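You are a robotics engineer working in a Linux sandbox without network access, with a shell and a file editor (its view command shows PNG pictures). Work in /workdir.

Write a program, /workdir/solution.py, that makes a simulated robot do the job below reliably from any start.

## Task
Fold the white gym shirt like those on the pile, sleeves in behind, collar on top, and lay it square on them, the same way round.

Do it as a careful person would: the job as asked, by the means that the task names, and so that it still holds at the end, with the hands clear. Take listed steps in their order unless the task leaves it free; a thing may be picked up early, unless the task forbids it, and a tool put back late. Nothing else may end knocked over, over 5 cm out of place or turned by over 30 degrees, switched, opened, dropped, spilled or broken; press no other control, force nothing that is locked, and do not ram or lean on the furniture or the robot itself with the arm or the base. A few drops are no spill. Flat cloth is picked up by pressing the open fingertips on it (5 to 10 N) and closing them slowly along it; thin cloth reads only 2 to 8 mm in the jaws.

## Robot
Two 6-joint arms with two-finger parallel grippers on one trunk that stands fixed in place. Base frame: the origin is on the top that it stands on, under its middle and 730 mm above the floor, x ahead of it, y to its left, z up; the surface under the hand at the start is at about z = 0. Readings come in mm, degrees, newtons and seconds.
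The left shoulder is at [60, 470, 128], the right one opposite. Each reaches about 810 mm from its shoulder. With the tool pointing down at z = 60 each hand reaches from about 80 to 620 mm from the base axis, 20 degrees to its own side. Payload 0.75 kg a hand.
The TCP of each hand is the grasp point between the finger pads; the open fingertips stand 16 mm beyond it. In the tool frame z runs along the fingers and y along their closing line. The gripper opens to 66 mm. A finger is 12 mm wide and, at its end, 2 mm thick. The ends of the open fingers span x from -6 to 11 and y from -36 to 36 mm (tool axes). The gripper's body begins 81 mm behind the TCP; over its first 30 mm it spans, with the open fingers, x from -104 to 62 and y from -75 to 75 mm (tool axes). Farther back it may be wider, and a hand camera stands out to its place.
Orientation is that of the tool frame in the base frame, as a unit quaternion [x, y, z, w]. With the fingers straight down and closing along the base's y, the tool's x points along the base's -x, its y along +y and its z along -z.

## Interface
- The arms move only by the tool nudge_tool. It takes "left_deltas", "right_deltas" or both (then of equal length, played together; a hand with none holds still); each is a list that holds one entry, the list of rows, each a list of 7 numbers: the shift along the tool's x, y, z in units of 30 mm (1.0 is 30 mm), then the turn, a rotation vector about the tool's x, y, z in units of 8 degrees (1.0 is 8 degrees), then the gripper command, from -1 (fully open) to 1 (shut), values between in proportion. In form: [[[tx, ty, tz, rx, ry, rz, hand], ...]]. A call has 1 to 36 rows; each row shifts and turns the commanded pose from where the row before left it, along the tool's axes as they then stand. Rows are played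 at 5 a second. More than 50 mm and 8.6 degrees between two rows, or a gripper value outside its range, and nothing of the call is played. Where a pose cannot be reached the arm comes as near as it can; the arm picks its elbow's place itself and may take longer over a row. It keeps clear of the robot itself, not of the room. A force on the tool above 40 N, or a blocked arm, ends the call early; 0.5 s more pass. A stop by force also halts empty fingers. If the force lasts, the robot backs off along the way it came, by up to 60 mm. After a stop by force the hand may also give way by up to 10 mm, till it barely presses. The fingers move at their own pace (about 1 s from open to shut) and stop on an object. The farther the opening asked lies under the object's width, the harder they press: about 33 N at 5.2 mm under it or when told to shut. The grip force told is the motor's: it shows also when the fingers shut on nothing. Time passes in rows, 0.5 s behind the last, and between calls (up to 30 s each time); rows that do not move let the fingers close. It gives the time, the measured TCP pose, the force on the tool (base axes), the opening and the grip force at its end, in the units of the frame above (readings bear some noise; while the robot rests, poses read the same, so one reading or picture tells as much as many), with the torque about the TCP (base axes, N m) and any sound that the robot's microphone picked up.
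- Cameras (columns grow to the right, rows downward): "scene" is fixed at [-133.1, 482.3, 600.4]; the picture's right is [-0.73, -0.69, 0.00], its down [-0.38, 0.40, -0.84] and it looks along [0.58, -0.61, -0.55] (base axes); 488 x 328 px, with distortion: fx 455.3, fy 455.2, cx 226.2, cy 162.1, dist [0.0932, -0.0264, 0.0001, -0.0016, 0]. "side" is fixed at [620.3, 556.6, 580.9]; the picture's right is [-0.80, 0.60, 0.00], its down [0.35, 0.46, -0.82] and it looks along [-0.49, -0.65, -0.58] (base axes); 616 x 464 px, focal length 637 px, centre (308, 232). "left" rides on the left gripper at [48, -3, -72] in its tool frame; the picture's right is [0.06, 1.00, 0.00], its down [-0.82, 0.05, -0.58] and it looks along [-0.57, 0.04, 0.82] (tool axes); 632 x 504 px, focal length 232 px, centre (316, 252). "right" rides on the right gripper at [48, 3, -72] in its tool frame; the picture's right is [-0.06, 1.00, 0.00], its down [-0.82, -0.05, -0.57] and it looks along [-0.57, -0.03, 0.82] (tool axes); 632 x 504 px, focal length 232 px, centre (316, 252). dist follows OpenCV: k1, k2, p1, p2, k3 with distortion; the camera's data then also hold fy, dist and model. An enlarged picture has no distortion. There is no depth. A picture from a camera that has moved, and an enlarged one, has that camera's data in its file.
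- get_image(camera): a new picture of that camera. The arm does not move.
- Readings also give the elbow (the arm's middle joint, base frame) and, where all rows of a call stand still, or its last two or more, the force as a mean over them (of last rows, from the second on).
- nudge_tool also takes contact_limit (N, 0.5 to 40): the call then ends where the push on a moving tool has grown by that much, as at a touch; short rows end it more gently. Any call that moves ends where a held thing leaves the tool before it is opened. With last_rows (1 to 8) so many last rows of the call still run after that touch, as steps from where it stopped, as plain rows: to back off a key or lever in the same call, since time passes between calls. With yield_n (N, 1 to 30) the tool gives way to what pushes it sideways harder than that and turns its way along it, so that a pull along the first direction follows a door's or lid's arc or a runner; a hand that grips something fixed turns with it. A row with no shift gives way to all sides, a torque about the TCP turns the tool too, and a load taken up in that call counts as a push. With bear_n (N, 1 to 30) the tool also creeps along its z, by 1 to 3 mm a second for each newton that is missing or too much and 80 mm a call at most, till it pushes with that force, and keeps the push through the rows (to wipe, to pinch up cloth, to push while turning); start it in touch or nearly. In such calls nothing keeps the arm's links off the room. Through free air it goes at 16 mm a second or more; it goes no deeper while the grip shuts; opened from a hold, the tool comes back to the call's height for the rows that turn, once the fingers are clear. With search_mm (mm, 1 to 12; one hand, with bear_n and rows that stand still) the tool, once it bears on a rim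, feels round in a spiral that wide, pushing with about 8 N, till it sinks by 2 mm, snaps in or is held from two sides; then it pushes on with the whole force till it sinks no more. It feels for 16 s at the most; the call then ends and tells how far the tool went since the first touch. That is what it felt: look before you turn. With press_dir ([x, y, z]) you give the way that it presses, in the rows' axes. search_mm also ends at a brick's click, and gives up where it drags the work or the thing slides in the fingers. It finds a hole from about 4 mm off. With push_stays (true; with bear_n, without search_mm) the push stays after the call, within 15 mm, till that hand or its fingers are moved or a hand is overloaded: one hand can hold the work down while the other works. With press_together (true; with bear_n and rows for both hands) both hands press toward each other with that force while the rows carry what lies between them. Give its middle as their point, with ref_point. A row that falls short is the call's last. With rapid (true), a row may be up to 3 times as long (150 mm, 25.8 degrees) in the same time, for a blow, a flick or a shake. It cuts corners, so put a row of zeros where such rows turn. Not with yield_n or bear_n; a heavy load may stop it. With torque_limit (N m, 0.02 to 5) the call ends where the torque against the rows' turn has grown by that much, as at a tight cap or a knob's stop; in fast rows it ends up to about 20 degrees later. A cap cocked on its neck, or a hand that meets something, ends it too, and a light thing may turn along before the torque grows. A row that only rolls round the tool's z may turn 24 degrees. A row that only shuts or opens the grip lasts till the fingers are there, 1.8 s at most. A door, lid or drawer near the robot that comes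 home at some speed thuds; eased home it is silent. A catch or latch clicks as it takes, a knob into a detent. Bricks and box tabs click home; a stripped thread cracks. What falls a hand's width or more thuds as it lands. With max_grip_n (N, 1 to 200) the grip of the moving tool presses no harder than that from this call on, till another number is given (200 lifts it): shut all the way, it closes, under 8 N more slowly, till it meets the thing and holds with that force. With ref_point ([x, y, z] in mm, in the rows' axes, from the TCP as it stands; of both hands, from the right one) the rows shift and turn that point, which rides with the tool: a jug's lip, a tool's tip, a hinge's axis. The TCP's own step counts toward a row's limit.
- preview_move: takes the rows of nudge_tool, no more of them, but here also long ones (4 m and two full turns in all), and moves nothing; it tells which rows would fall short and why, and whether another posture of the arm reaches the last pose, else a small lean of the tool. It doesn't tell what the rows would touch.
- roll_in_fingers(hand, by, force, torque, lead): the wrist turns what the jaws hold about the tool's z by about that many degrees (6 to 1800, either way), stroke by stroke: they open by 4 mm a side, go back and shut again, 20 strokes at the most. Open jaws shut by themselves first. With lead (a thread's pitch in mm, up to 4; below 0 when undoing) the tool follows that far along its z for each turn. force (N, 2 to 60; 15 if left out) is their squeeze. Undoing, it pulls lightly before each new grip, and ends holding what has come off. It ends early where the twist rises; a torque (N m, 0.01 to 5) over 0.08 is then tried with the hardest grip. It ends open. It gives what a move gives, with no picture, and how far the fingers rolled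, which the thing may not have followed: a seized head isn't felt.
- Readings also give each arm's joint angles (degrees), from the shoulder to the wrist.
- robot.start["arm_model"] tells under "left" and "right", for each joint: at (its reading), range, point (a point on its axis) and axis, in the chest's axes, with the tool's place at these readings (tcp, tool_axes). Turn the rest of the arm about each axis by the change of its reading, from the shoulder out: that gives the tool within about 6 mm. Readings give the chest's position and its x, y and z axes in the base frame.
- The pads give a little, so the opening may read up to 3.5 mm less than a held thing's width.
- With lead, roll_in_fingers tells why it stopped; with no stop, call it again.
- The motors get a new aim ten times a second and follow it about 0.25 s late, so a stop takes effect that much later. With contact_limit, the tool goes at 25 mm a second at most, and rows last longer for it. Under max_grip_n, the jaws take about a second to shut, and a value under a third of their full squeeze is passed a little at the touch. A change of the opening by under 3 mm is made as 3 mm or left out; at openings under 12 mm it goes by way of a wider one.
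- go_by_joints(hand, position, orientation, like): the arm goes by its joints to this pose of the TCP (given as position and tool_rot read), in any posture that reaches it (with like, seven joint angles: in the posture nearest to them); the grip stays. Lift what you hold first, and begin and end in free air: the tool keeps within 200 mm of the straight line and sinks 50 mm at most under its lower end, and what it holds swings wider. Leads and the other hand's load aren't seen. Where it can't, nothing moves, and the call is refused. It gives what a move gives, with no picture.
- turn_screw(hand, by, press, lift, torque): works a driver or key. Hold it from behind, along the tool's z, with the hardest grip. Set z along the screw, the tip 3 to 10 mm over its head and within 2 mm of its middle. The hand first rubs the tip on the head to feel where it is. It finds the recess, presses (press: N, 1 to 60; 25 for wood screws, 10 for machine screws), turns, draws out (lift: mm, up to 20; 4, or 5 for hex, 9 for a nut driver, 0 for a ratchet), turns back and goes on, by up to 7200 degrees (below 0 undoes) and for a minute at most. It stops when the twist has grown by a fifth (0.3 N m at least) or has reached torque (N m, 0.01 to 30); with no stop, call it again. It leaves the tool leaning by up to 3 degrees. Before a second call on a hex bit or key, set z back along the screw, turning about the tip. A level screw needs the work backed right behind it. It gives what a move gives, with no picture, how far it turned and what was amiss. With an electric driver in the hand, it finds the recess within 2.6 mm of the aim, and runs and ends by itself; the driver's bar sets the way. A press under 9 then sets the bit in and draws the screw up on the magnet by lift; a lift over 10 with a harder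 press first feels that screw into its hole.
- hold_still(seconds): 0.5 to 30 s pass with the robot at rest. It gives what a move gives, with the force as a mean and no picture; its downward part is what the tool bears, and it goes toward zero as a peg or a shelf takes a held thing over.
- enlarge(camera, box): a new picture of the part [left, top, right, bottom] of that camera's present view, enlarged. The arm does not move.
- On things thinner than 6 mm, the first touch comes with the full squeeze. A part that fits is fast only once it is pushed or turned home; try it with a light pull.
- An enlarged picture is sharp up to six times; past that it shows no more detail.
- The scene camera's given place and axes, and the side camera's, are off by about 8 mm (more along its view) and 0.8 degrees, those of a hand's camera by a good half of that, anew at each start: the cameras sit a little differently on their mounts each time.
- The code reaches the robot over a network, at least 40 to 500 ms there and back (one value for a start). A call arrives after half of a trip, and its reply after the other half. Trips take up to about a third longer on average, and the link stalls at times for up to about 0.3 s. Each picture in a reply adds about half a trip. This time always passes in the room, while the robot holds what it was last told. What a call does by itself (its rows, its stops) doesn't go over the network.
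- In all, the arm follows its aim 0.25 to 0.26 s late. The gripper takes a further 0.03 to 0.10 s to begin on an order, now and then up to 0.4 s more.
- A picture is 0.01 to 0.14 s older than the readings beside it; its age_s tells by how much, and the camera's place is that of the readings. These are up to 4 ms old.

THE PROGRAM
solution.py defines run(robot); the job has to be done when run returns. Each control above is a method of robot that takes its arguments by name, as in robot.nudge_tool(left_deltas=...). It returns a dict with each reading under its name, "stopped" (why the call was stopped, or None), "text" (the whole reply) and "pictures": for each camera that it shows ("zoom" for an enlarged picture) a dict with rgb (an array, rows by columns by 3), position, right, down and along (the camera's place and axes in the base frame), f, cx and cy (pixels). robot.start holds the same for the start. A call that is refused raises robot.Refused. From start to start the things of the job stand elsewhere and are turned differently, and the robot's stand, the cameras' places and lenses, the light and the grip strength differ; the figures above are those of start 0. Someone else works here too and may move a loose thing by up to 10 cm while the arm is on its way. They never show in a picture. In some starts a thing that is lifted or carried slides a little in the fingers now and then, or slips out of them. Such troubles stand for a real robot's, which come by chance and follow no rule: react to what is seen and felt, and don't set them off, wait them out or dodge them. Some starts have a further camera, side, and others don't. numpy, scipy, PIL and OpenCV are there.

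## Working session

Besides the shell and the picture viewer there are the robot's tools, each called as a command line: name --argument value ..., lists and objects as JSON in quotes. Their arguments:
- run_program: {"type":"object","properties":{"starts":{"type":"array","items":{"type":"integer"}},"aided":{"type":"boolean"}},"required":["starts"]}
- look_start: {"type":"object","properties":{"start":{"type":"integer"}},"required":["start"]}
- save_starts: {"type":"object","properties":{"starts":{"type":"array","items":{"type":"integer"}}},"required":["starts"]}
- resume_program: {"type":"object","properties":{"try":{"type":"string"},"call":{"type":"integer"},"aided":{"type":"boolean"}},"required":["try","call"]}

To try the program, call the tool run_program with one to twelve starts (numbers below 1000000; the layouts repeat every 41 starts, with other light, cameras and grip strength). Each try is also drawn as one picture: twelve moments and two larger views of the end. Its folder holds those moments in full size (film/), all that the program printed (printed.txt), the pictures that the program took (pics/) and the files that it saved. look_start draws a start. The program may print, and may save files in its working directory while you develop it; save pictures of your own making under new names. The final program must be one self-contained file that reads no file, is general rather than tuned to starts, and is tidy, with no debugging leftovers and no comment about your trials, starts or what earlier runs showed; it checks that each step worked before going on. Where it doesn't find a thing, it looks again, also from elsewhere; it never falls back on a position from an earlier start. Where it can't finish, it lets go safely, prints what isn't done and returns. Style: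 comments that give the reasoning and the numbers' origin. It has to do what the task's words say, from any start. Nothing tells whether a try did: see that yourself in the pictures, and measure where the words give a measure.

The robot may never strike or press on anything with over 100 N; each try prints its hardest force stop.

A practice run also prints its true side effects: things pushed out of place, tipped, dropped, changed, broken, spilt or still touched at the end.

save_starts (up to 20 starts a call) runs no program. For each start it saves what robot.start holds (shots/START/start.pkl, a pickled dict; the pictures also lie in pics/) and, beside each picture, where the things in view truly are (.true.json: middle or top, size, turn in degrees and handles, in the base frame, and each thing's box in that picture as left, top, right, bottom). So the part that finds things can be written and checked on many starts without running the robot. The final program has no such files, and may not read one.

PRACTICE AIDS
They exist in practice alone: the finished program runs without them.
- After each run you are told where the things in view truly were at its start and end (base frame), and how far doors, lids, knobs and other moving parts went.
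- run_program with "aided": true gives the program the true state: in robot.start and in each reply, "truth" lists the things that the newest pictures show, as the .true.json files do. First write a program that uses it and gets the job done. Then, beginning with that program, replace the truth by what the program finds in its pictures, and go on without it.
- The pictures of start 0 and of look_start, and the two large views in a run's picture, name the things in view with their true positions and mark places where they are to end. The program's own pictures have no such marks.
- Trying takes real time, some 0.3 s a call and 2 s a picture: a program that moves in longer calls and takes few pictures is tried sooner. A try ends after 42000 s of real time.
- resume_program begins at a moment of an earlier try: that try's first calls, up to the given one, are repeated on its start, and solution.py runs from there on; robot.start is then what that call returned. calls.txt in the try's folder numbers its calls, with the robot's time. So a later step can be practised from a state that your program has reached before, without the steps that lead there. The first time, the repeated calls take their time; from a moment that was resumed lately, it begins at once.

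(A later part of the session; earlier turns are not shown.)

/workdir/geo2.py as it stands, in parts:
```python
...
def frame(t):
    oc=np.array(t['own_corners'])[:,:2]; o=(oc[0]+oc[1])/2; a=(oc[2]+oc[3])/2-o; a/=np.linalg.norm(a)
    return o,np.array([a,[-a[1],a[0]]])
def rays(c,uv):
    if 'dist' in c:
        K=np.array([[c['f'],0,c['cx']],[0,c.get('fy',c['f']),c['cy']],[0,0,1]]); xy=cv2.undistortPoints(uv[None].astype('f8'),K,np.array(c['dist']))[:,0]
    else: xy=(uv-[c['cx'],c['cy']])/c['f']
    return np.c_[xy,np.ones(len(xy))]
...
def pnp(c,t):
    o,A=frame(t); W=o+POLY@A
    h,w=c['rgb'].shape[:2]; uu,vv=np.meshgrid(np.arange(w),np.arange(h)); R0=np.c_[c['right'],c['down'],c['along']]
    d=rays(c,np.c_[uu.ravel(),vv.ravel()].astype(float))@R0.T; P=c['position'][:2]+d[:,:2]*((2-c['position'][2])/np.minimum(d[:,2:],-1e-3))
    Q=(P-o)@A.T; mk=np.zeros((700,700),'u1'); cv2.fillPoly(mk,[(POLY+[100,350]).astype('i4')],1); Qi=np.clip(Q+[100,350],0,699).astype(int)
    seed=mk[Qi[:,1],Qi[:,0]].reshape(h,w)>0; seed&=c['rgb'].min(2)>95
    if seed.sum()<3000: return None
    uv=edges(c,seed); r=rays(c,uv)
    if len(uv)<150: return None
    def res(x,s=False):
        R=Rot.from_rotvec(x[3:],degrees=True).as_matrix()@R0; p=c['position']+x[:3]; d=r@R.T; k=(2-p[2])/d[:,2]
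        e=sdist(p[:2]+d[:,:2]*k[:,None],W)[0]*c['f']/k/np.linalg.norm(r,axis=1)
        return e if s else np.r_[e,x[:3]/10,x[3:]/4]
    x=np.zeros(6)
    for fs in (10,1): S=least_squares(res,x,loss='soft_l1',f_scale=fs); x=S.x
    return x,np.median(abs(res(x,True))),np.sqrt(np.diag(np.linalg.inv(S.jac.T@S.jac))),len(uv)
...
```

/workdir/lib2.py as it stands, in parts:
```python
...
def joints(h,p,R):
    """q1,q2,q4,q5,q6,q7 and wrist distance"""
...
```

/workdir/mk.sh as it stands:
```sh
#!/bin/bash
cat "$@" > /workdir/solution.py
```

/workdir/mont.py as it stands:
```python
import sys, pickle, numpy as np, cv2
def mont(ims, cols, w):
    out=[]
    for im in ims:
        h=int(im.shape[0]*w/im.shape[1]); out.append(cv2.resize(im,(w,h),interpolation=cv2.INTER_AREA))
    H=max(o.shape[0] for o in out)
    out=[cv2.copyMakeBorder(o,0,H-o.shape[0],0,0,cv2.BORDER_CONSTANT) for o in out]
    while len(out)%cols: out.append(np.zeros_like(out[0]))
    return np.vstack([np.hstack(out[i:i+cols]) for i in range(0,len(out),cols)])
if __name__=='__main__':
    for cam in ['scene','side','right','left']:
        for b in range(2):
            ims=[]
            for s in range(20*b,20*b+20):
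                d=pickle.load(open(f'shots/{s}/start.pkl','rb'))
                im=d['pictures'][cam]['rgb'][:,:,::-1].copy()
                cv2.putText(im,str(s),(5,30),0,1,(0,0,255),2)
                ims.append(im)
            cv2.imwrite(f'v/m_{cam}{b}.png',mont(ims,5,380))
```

```bash
cd /workdir
cat > p1_core.py <<'E'
"""Fold the gym shirt like those on the pile and lay it on them.

Lengths are in mm and angles in degrees, in the base frame. A garment's own
frame has u from the middle of the hem toward the collar and v to the left of it.
"""
import cv2
import numpy as np
from scipy import ndimage
from scipy.spatial.transform import Rotation

HANDS = ("left", "right")
UP = np.array([0.0, 0.0, 1.0])

# Figures from the robot's description.
TIP = 16.0                      # the fingertips stand this far beyond the TCP
OPEN = 66.0                     # full opening of the jaws
ROW_MM, ROW_DEG = 30.0, 8.0     # units of a row
MAX_MM, MAX_DEG = 48.0, 8.3     # just under the 50 mm and 8.6 degrees allowed per row
MAX_ROWS = 36
# Points of the gripper's body in tool axes from the fingertips: the box that is given for its
# first 30 mm, and the wrist behind it.
BODY = np.array([(x, y, z) for x in (-104, -20, 62) for y in (-75, 0, 75) for z in (-97, -127)]
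                + [(x, y, -216) for x in (-45, 45) for y in (-45, 45)], float)

TRAVEL_Z = 110.0                # fingertips cross the table this high, over baskets and piles


class Trouble(Exception):
    """A step did not work and cannot be put right."""


# ---------------------------------------------------------------- geometry

def rot(axis, degrees):
    """Rotation matrix about an axis."""
    return cv2.Rodrigues(np.asarray(axis, float) * np.radians(degrees))[0]


def rot_y(degrees):
    c, s = np.cos(np.radians(degrees)), np.sin(np.radians(degrees))
    return np.array([[c, 0, s], [0, 1, 0], [-s, 0, c]])


def rot_z(degrees):
    c, s = np.cos(np.radians(degrees)), np.sin(np.radians(degrees))
    return np.array([[c, -s, 0], [s, c, 0], [0, 0, 1]])


def turn_vector(matrix):
    """Rotation vector in degrees."""
    return Rotation.from_matrix(matrix).as_rotvec(degrees=True)


def heading(degrees):
    return np.array([np.cos(np.radians(degrees)), np.sin(np.radians(degrees))])


def bearing(vector):
    return float(np.degrees(np.arctan2(vector[1], vector[0])))


def wrap(degrees):
    return (degrees + 180.0) % 360.0 - 180.0


def at_height(xy, z):
    return np.array([xy[0], xy[1], z], float)


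def tool(yaw, lean=0.0):
    """Tool axes with the hand camera looking toward yaw and the fingers leaning that way.

    The jaws close across yaw, so both fingertips stand at the same height."""
    return rot_z(yaw) @ rot_y(180.0 - lean)


def tipped(axes, toward, degrees):
    """Tool axes tipped so that fingers that pointed down point toward a bearing."""
    return rot(at_height(heading(toward - 90.0), 0), degrees) @ axes


def place(pose, points):
    """Points (u, v) of a garment lying at pose (x, y, turn), in the base frame."""
    return np.asarray(points, float) @ rot_z(pose[2])[:2, :2].T + np.asarray(pose[:2])


def unplace(pose, points):
    """Points of the base frame in the frame of a garment."""
    return (np.asarray(points, float) - np.asarray(pose[:2])) @ rot_z(pose[2])[:2, :2]


def along_outline(polygon, step):
    """Evenly spread points on a closed polygon."""
    closed = np.vstack([polygon, polygon[:1]])
    run = np.r_[0, np.cumsum(np.linalg.norm(np.diff(closed, axis=0), axis=1))]
    s = np.arange(0, run[-1], step)
    return np.c_[np.interp(s, run, closed[:, 0]), np.interp(s, run, closed[:, 1])]


# ---------------------------------------------------------------- the arms

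class Arm:
    """One arm: its kinematics, the errors of its readings and what it was last told.

    Angles are kept as (azimuth, upper arm from upright, elbow bend, forearm roll, wrist bend,
    tool roll). A pose is (fingertip middle, tool axes)."""

    def __init__(self, name, start):
        self.name = name
        model = start["arm_model"][name]
        points = np.array(model["point"], float)
        self.shoulder = points[1] + np.array(start["chest position"])
        self.upper = np.linalg.norm(points[3] - points[1])
        self.fore = np.linalg.norm(points[5] - points[3])
        self.hand = np.linalg.norm(np.array(model["tcp"]) - points[5]) + TIP
        # The upper arm is cranked, so its line differs from the shoulder's reading by a fixed angle.
        line = points[3] - points[1]
        crank = np.degrees(np.arcsin(np.hypot(*line[:2]) / self.upper))
        crank = crank * np.sign(line[:2] @ (points[5] - points[1])[:2]) - model["at"][1]
        ranges = np.array(model["range"], float)[[0, 1, 3, 4, 5, 6]]
        self.ranges = ranges + np.array([0, crank, -crank, 0, 0, 0])[:, None]
        self.errors = np.zeros(12)      # six joint zeros, then shift and turn of the camera's mount
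        self.read(start)
        picture = start["pictures"][name]
        tip, axes = self.reading
        self.mount = (axes.T @ (picture["position"] - tip),
                      axes.T @ np.c_[picture["right"], picture["down"], picture["along"]])
        self.command = self.reading
        self.opening = OPEN
        self.unsure = False             # whether the robot changed the command by itself

    def read(self, reply):
        axes = Rotation.from_quat(reply[self.name + "_tool_rot"]).as_matrix()
        self.reading = (np.array(reply[self.name + "_position"]) + TIP * axes[:, 2], axes)
        self.width = reply[self.name + "_grip_width"]

    def angles(self, tip, axes):
        wrist = tip - self.hand * axes[:, 2] - self.shoulder
        a, b = self.upper, self.fore
        d = min(np.linalg.norm(wrist), a + b - 1e-6)
        slope = np.degrees(np.arctan2(np.hypot(wrist[0], wrist[1]), wrist[2]))
        upper = slope - np.degrees(np.arccos(np.clip((a * a + d * d - b * b) / (2 * a * d), -1, 1)))
        fore = slope + np.degrees(np.arccos(np.clip((b * b + d * d - a * a) / (2 * b * d), -1, 1)))
        m = (rot_z(bearing(wrist)) @ rot_y(fore)).T @ axes
        return np.array([bearing(wrist), upper, fore - upper, bearing(m[:2, 2]),
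                         np.degrees(np.arccos(np.clip(m[2, 2], -1, 1))), bearing((-m[2, 0], m[2, 1]))])

    def links(self, q):
        """Elbow, wrist and pose at these angles."""
        swing = rot_z(q[0])
        fore = swing @ rot_y(q[1] + q[2])
        axes = fore @ rot_z(q[3]) @ rot_y(q[4]) @ rot_z(q[5])
        elbow = self.shoulder + self.upper * (swing @ rot_y(q[1]))[:, 2]
        wrist = elbow + self.fore * fore[:, 2]
        return elbow, wrist, (wrist + self.hand * axes[:, 2], axes)

    def shifted(self, pose, change):
        return self.links(self.angles(*pose) + change)[2]

    @property
    def pose(self):
        """Where the fingertips truly are."""
        return self.shifted(self.reading, self.errors[:6])

    @property
    def aim(self):
        """Where the fingertips were last told to be."""
        return self.shifted(self.command, self.errors[:6])

    def camera(self, pose, errors=None):
        """Place and axes of the hand's camera when the tool truly has this pose."""
        errors = self.errors if errors is None else errors
        tip, axes = pose
        return (tip + axes @ (self.mount[0] + errors[6:9]),
                axes @ cv2.Rodrigues(np.radians(errors[9:]))[0] @ self.mount[1])

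    def slack(self, tip, axes):
        """How far, in degrees, the nearest joint is from trouble; below 0 the pose is avoided.

        An elbow within 20 degrees of straight and a wrist within 15 are trouble too: there small
        steps of the tool need large steps of the joints."""
        q = self.angles(tip, axes) - self.errors[:6]
        stretch = np.linalg.norm(tip - self.hand * axes[:, 2] - self.shoulder) - self.upper - self.fore
        return min((q - self.ranges[:, 0]).min() - 3, (self.ranges[:, 1] - q).min() - 3,
                   q[2] - 20 - max(stretch, 0), 150 - q[2], q[4] - 15)

    def spine(self, pose):
        """Points along the forearm and the hand, for keeping the two arms apart."""
        elbow, wrist, _ = self.links(self.angles(*pose))
        return np.vstack([np.linspace(elbow, wrist, 5), np.linspace(wrist, pose[0] - 100 * pose[1][:, 2], 3)])


def between(a, b, share):
    """The step (fingertips, axes, opening) that lies a share of the way from a to b."""
    turn = cv2.Rodrigues(np.radians(turn_vector(a[1].T @ b[1])) * share)[0]
    return a[0] + (b[0] - a[0]) * share, a[1] @ turn, a[2] + (b[2] - a[2]) * share


def rows_needed(a, b, mm=MAX_MM):
    return max(1, int(np.ceil(max(np.linalg.norm(b[0] - a[0]) / mm,
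                                  np.linalg.norm(turn_vector(a[1].T @ b[1])) / MAX_DEG))))


def line(a, b, rows):
    """Evenly spaced steps from a (left out) to b."""
    return [between(a, b, k / rows) for k in range(1, rows + 1)]


class Rig:
    """Moves the two arms along tracks of steps (fingertips, axes, opening), in true coordinates."""

    def __init__(self, robot):
        self.robot = robot
        self.arms = {name: Arm(name, robot.start) for name in HANDS}

    def step(self, hand):
        """The step that a hand was last told."""
        return (*self.arms[hand].aim, self.arms[hand].opening)

    def play(self, tracks, **options):
        """Plays the tracks together; returns whether they ran to their end."""
        count = max(map(len, tracks.values()))
        told = {h: [(*self.arms[h].command, self.arms[h].opening)] for h in tracks}
        for k in range(count):
            goals = {}
            for h, track in tracks.items():
                tip, axes, opening = track[min(k, len(track) - 1)]
                goals[h] = (*self.arms[h].shifted((tip, axes), -self.arms[h].errors[:6]), opening)
            rows = max(rows_needed(told[h][-1], goals[h]) for h in tracks)
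            for h in tracks:
                told[h] += line(told[h][-1], goals[h], rows)
        count = max(map(len, told.values())) - 1
        return all(self._call({h: steps[k:k + MAX_ROWS + 1] for h, steps in told.items()}, options)
                   for k in range(0, count, MAX_ROWS))

    def _call(self, told, options):
        deltas = {h + "_deltas": [[
            [*map(float, a[1].T @ (b[0] - TIP * b[1][:, 2] - a[0] + TIP * a[1][:, 2]) / ROW_MM),
             *map(float, turn_vector(a[1].T @ b[1]) / ROW_DEG), float(np.clip(1 - 2 * b[2] / OPEN, -1, 1))]
            for a, b in zip(steps, steps[1:])]] for h, steps in told.items()}
        reply = self.robot.nudge_tool(**deltas, **options)
        whole = not reply["stopped"] and "out of reach" not in reply["text"]
        for h, arm in self.arms.items():
            arm.read(reply)
            if h not in told:
                continue
            tip, axes, arm.opening = told[h][-1]
            if not whole:
                arm.command, arm.unsure = arm.reading, True
            elif "bear_n" in options:
                # Pressing moves the command by an amount that is not told.
                arm.command, arm.unsure = (arm.reading[0], axes), True
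            else:
                # At rest in free air the tool lies within some mm of its command, so the reading
                # tells what the command is: mostly so after a press, else just a little.
                trust = 0.8 if arm.unsure else 0.15
                arm.command = between((tip, axes, 0), (*arm.reading, 0), trust)[:2]
                arm.unsure = False
        return whole

    def route(self, hand, goal, height):
        """Corners of a way to goal: up, across by the joints (which is always in reach), down."""
        arm, start = self.arms[hand], self.step(hand)

        def raised(step):
            tip = at_height(step[0], max(step[0][2], height))
            while tip[2] > step[0][2] + 5 and arm.slack(tip, step[1]) < -5:
                tip[2] -= 5
            return tip, step[1], step[2]

        a, b = raised(start), raised(goal)
        qa, qb = arm.angles(*a[:2]), arm.angles(*b[:2])
        corners = [start, a]
        for share in np.linspace(0, 1, 13)[1:]:
            tip, axes = arm.links(qa + (qb - qa) * share)[2]
            floor = a[0][2] + (b[0][2] - a[0][2]) * share
            corners.append((at_height(tip, max(tip[2], min(floor, height))), axes, goal[2]))
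        return corners + [goal]

    def travel(self, goals, height=TRAVEL_Z):
        """Takes the hands to their goals through free air."""
        routes = {h: self.route(h, goal, height) for h, goal in goals.items()}
        cost = {h: np.cumsum([0] + [max(np.linalg.norm(b[0] - a[0]) / MAX_MM, 1e-3,
                                        np.linalg.norm(turn_vector(a[1].T @ b[1])) / MAX_DEG)
                                    for a, b in zip(r, r[1:])]) for h, r in routes.items()}
        rows = int(np.ceil(1.08 * max(c[-1] for c in cost.values()))) + 1
        tracks = {}
        for h, corners in routes.items():
            marks = np.interp(np.linspace(0, cost[h][-1], rows + 1)[1:], cost[h], np.arange(len(corners)))
            index = np.minimum(marks.astype(int), len(corners) - 2)
            tracks[h] = [between(corners[i], corners[i + 1], m - i) for i, m in zip(index, marks)]
        return self.play(tracks)

E
cat > p2_vision.py <<'E'

# ---------------------------------------------------------------- pictures

# The plan view covers all that the arms can reach: x0, y0, cell size, cells along x and y.
PLAN_X, PLAN_Y, CELL, PLAN_SHAPE = -60.0, -720.0, 4.0, (225, 360)
PLAN_POINTS = np.stack(np.meshgrid(PLAN_X + CELL * np.arange(PLAN_SHAPE[0]),
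                                   PLAN_Y + CELL * np.arange(PLAN_SHAPE[1]), indexing="ij"), -1)
CLOTH_Z = 2.0       # half the thickness of a shirt lying flat


def cell_of(points):
    index = np.round((np.asarray(points)[..., :2] - (PLAN_X, PLAN_Y)) / CELL).astype(int)
    return np.clip(index[..., 0], 0, PLAN_SHAPE[0] - 1), np.clip(index[..., 1], 0, PLAN_SHAPE[1] - 1)


def plan_mask(polygon):
    mask = np.zeros(PLAN_SHAPE, np.uint8)
    corners = (polygon - (PLAN_X, PLAN_Y))[:, ::-1] / CELL
    return cv2.fillPoly(mask, [np.round(corners * 16).astype(np.int32)], 1, shift=4) > 0


class View:
    """A hand camera's picture, sorted into white cloth, brown table top and the rest."""

    def __init__(self, picture, arm):
        self.arm = arm
        self.f, self.centre = picture["f"], np.array([picture["cx"], picture["cy"]])
        axes = np.c_[picture["right"], picture["down"], picture["along"]] @ arm.mount[1].T
        axes = Rotation.from_matrix(axes).as_matrix()
        self.angles = arm.angles(picture["position"] - axes @ arm.mount[0], axes)
        self._sort(picture["rgb"].astype(np.float32))

    def camera(self, errors=None):
        errors = self.arm.errors if errors is None else errors
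        return self.arm.camera(self.arm.links(self.angles + errors[:6])[2], errors)

    def pixels(self, points):
        """Columns and rows of base frame points; far off the picture for those behind it."""
        position, axes = self.camera()
        local = (points - position) @ axes
        return np.where(local[..., 2:] > 1, self.f * local[..., :2] / np.maximum(local[..., 2:], 1)
                        + self.centre - 0.5, -1e4).astype(np.float32)

    def sample(self, image, points):
        where = self.pixels(points)
        return cv2.remap(image.astype(np.float32), where[..., 0], where[..., 1], cv2.INTER_LINEAR)

    def plan(self, image, z):
        """An image of this view as it falls on the level z."""
        return self.sample(image, np.dstack([PLAN_POINTS, np.full(PLAN_SHAPE, z)]))

    def _sort(self, rgb):
        # Exposure and colour cast differ, so all is judged against the cloth's own white: the
        # brightest part of what lies well within the arms' reach, which leaves out walls and floor.
        smooth = cv2.GaussianBlur(rgb, (0, 0), 1.0) + 3.0
        reach = at_height((0, 0), 0) + np.dstack([PLAN_POINTS[35:165:2, 65:295:2], np.zeros((65, 115))])
        seen = self.sample(smooth, reach).reshape(-1, 3)
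        seen = seen[seen[:, 0] > 0]
        if len(seen) < 50:
            seen = smooth.reshape(-1, 3)
        least = seen.min(1)
        white = np.median(seen[least >= 0.8 * np.percentile(least, 99)], axis=0)
        self.light = smooth[..., 2] / white[2]
        warmth = smooth[..., 0] / white[0] / self.light
        # Against that white the wood has 1.5 to 2 times as much red as blue, the black robot and
        # shaded cloth about as much; the robot stays under a third of the brightness.
        self.cloth = (self.light > 0.45) & (warmth > 0.8) & (warmth < 1.2)
        self.table = ndimage.binary_opening((warmth > 1.27) & (self.light < 0.5)
                                            & (smooth[..., 0] > 0.13 * white[0]), np.ones((3, 3)))
        self._trace(cv2.GaussianBlur(rgb[..., 2], (0, 0), 0.7))

    def _trace(self, blue):
        """Finds, to a part of a pixel, the edges where cloth ends on bare table."""
        mask = self.cloth.astype(np.uint8)
        outlines = cv2.findContours(mask, cv2.RETR_EXTERNAL, cv2.CHAIN_APPROX_NONE)[0]
        points = np.vstack([np.zeros((0, 2), int)] + [c[::3, 0] for c in outlines if len(c) > 40])
        slope = np.gradient(cv2.GaussianBlur(mask.astype(np.float32), (0, 0), 2.0))
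        out = -np.c_[slope[1][points[:, 1], points[:, 0]], slope[0][points[:, 1], points[:, 0]]]
        out /= np.linalg.norm(out, axis=1, keepdims=True) + 1e-9

        def across(image, offsets):
            where = points[:, None] + offsets[None, :, None] * out[:, None]
            return ndimage.map_coordinates(image, [where[..., 1], where[..., 0]], order=1)

        offsets = np.arange(-3.0, 4.1, 0.5)
        profile = across(blue, offsets)
        low, high = profile[:, -3:].mean(1, keepdims=True), profile[:, :3].mean(1, keepdims=True)
        edge = offsets[0] - 0.25 + 0.5 * np.clip((profile - low) / np.maximum(high - low, 1), 0, 1).sum(1)
        good = (across(self.table.astype(np.float32), np.array([4.0, 6.0])).min(1) > 0.5) & (high > 1.5 * low)[:, 0]
        pixels = (points + edge[:, None] * out)[good] + 0.5
        self.rays = np.c_[(pixels - self.centre) / self.f, np.ones(len(pixels))]
        self.outward = np.c_[out[good] / self.f, np.zeros(len(pixels))]

    def edge_points(self, z, errors=None, rays=None):
        """The edges as they fall on the level z, and the mm that a pixel spans there."""
        position, axes = self.camera(errors)
        way = (self.rays if rays is None else rays) @ axes.T
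        depth = (z - position[2]) / np.minimum(way[:, 2], -0.05)
        return position[:2] + way[:, :2] * depth[:, None], depth * np.linalg.norm(way, axis=1) / self.f


def votes(views, z):
    """Per cell of the plan, how many views show cloth and how many bare table on the level z."""
    return (sum(view.plan(view.cloth, z) for view in views), sum(view.plan(view.table, z) for view in views))


def search(views, polygon, z, turns, near=None, radius=0.0, without=None):
    """The pose at which an outline best covers cloth with bare table round it, and that share."""
    cloth, table = votes(views, z)
    evidence = ((cloth - table) / np.maximum(cloth + table, 1)).astype(np.float32)
    if without is not None:
        evidence[without] = 0
    evidence = cv2.resize(evidence, None, fx=0.5, fy=0.5, interpolation=cv2.INTER_AREA)
    middle = (polygon.min(0) + polygon.max(0)) / 2
    half = int(np.linalg.norm(polygon - middle, axis=1).max() / (2 * CELL)) + 5
    padded = cv2.copyMakeBorder(evidence, half, half, half, half, cv2.BORDER_CONSTANT)
    where = PLAN_POINTS[:2 * evidence.shape[0]:2, :2 * evidence.shape[1]:2] + CELL / 2
    best = (-np.inf, None)
    for turn in turns:
        inside = np.zeros((2 * half + 1,) * 2, np.uint8)
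        corners = place((0, 0, turn), polygon - middle)[:, ::-1] / (2 * CELL) + half
        cv2.fillPoly(inside, [np.round(corners).astype(np.int32)], 1)
        pattern = 2.0 * inside - cv2.dilate(inside, np.ones((9, 9), np.uint8))
        score = cv2.matchTemplate(padded, pattern.astype(np.float32), cv2.TM_CCORR) / np.abs(pattern).sum()
        if near is not None:
            score[np.linalg.norm(where - near, axis=2) > radius] = -np.inf
        peak = np.unravel_index(score.argmax(), score.shape)
        if score[peak] > best[0]:
            best = (float(score[peak]), np.array([*place((*where[peak], turn), -middle), turn]))
    return best[1], best[0]


def fit_outline(views, outline, guess, spread, z, gates=(30, 20, 12, 8, 5, 5), calibrate=False):
    """Least squares of the edges in the views against outline(values), a polygon on the level z.

    The values are held to their guess by spread. With calibrate, the errors of the arms are
    found along with them. Returns the values and the share of the outline that edges bear out."""
    arms = list(dict.fromkeys(view.arm for view in views)) if calibrate else []
    size = len(guess)
    x = np.concatenate([guess] + [arm.errors for arm in arms]).astype(float)
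    centre = np.r_[guess, np.zeros(12 * len(arms))]
    spread = np.concatenate([spread] + [ARM_SPREAD] * len(arms))

    def errors(x, view):
        return x[size + 12 * arms.index(view.arm):][:12] if arms else None

    def sides(x):
        corners = outline(x[:size])
        run = np.roll(corners, -1, axis=0) - corners
        length = np.maximum(np.linalg.norm(run, axis=1), 1e-6)
        area = np.sum(corners[:, 0] * run[:, 1] - corners[:, 1] * run[:, 0])
        return corners, run, length, np.sign(area) * run[:, ::-1] * (1, -1) / length[:, None]

    for gate in gates:
        corners, run, length, normal = sides(x)
        matched = []
        for view in views:
            points, scale = view.edge_points(z, errors(x, view))
            out = view.edge_points(z, errors(x, view), view.rays + view.outward)[0] - points
            off = points[:, None] - corners
            off -= np.clip((off * run).sum(2) / length ** 2, 0, 1)[..., None] * run
            # An edge only matches a side that faces the same way.
            distance = np.linalg.norm(off, axis=2) + 1e3 * ((out @ normal.T <= 0) | (length < 1))
            keep = (distance.min(1) < 2 * gate) & (scale < 6)
            matched.append((view, view.rays[keep], distance.argmin(1)[keep], scale[keep]))
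        side = np.concatenate([m[2] for m in matched])
        scale = np.concatenate([m[3] for m in matched])

        def edges(x):
            return np.vstack([view.edge_points(z, errors(x, view), rays)[0] for view, rays, _, _ in matched])

        def misfit(x, points):
            corners, _, _, normal = sides(x)
            return ((points - corners[side]) * normal[side]).sum(1)

        points = edges(x)
        miss = misfit(x, points)
        slope = np.column_stack([(misfit(x + d, points if k < size else edges(x + d)) - miss) / 0.01
                                 for k, d in enumerate(0.01 * np.eye(len(x)))])
        # Neighbouring edge points share their errors, so each counts as good to 2 px and 2 mm only.
        weight = np.clip(1 - (miss / (2 * gate)) ** 2, 0, 1) ** 2 / (4 * scale ** 2 + 4)
        x = x - np.linalg.solve(slope.T @ (weight[:, None] * slope) + np.diag(spread ** -2.0),
                                slope.T @ (weight * miss) + (x - centre) / spread ** 2)
    for k, arm in enumerate(arms):
        arm.errors = x[size + 12 * k:][:12]
    points = edges(x)
    rim = along_outline(outline(x[:size]), 10.0)
    gap = np.linalg.norm(rim[:, None] - points, axis=2).min(1) if len(points) else np.full(len(rim), np.inf)
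    return x[:size], float(np.mean(gap < 1.5 * gates[-1]))


# How far the joints' zeros (degrees) and the camera's mount (mm, degrees) may be off: the wrist
# carries the 2 to 6 degrees that the robot's description gives, the large joints its few mm.
ARM_SPREAD = np.array([0.9, 0.5, 0.5, 2.2, 1.6, 1.9, 4.0, 4.0, 4.0, 0.4, 0.4, 0.4])

# The left half of a child's T-shirt, as a first guess that the pictures correct.
HEM, ARMPIT, CUFF_LOW, CUFF_HIGH, SHOULDER, NECK, COLLAR_TIP, NAPE_SIDE, NAPE = range(9)
T_SHIRT = np.array([(0, 166), (262, 166), (247, 204), (341, 263), (400, 162),
                    (438, 68), (451, 53), (438, 29), (435, 0)], float)


def mirrored(half):
    return np.vstack([half, half[-2::-1] * (1, -1)])


def survey_shirt(views):
    """Finds the open shirt's pose and outline, and the errors of both arms along with them."""
    pose, cover = search(views, mirrored(T_SHIRT), CLOTH_Z, np.arange(-180, 180, 8))
    if cover < 0.3:
        return None
    # First the shirt keeps its shape while the cameras come into line; then its corners go free,
    # but for the hem's u and the nape's v, which define its frame.
    pose, _ = fit_outline(views, lambda p: place(p, mirrored(T_SHIRT)), pose, np.array([200.0, 200, 60]),
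                          CLOTH_Z, (45, 35, 25, 15, 8), calibrate=True)
    spread = np.full(T_SHIRT.size, 6.0)
    spread[[0, -1]] = 1e-3
    values, borne = fit_outline(views, lambda p: place(p[:3], mirrored(p[3:].reshape(-1, 2))),
                                np.r_[pose, T_SHIRT.ravel()], np.r_[200, 200, 60, spread],
                                CLOTH_Z, (8, 5, 4, 3), calibrate=True)
    return (values[:3], values[3:].reshape(-1, 2)) if borne > 0.6 else None

E
cat > t1.py <<'E'
import pickle,time
exec(open('p1_core.py').read()+open('p2_vision.py').read())
np.set_printoptions(precision=1,suppress=True,linewidth=200)
from mont import mont
ims=[]
for s in range(12):
    st=pickle.load(open(f'shots/{s}/start.pkl','rb')); t,am,log=pickle.load(open(f'runs/008_start{s}/views.pkl','rb'))
    oc=np.array(t['own_corners'])[:,:2]; o=(oc[0]+oc[1])/2; tp=np.r_[o,bearing((oc[2]+oc[3])/2-o)]
    res=[]
    for sel in (range(18),[0,1,2,3,9,10,11,12]):
        arms={h:Arm(h,st) for h in HANDS}; t0=time.process_time()
        views=[View(log[i][2],arms[log[i][0]]) for i in sel]; t1=time.process_time()
        pose,half=survey_shirt(views); t2=time.process_time()
        tips=[unplace(pose,arms[h].shifted((np.array(p,float),tool(0)),arms[h].errors[:6])[0][:2]) for h,p in(('left',[300,200,0]),('right',[300,0,0]))]
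        res.append(np.ravel(tips))
    print(s,pose-tp,'tips diff',res[1]-res[0],'t %.1f %.1f'%(t1-t0,t2-t1),np.abs(half-T_SHIRT).max().round(1))
    c,tb=votes(views,2); im=np.dstack([np.minimum(c,2)*120,np.minimum(c,2)*120,np.minimum(tb,3)*60+np.minimum(c,1)*60]).astype('u1')[::-1,::-1]; ims.append(im)
print(half.T, arms['left'].ranges.T)
cv2.imwrite('v/show.png',mont(ims,4,360))
E
python3 t1.py
```

```text
0 [-1.7  0.9  0.8] tips diff [ 3.2 -6.2 -1.2 -1.7] t 0.3 0.9 1.9
1 [1.9 4.5 0.2] tips diff [-0.9 -1.1  0.1 -0.5] t 0.2 0.9 1.5
2 [-1.5  0.5 -0.1] tips diff [-0.7  0.2 -1.9 -1. ] t 0.3 1.1 1.3
3 [-4.8  1.9 -0.7] tips diff [-0.1 -1.   1.2 -0.3] t 0.3 1.6 1.4
4 [ 3.3  1.  -0.1] tips diff [-0.9  0.4 -0.4 -0.3] t 0.2 1.2 1.8
5 [ 1.7 -3.6 -0.6] tips diff [ 0.1 -0.9 -0.4  0.7] t 0.3 0.9 1.3
6 [-1.2  2.3  1.2] tips diff [-1.2  0.5 -1.6 -0.6] t 0.2 0.9 2.9
7 [4.4 2.8 0.8] tips diff [ 0.  -1.3 -0.8  1.1] t 0.2 0.9 3.0
8 [-1.4 -2.9  0.5] tips diff [-0.8  1.4  0.8  2.4] t 0.2 1.0 1.7
9 [ 1.9 -2.   0. ] tips diff [-1.3 -0.4  1.  -0.9] t 0.2 1.1 1.3
10 [-1.  -0.1  1. ] tips diff [0.6 0.2 0.4 0.2] t 0.2 1.1 1.1
11 [ 0.4 -1.4  0.3] tips diff [-0.6 -0.9  1.5  0.5] t 0.2 0.9 2.5
[[ -0.  263.4 248.  342.6 401.6 440.  453.5 440.3 436.8]
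 [165.7 166.7 204.5 264.2 162.7  67.9  53.3  29.1  -0. ]] [[-175.   -92.8   -9.2 -175.  -105.  -175. ]
 [ 175.    81.2  166.8  175.   126.   175. ]]
```

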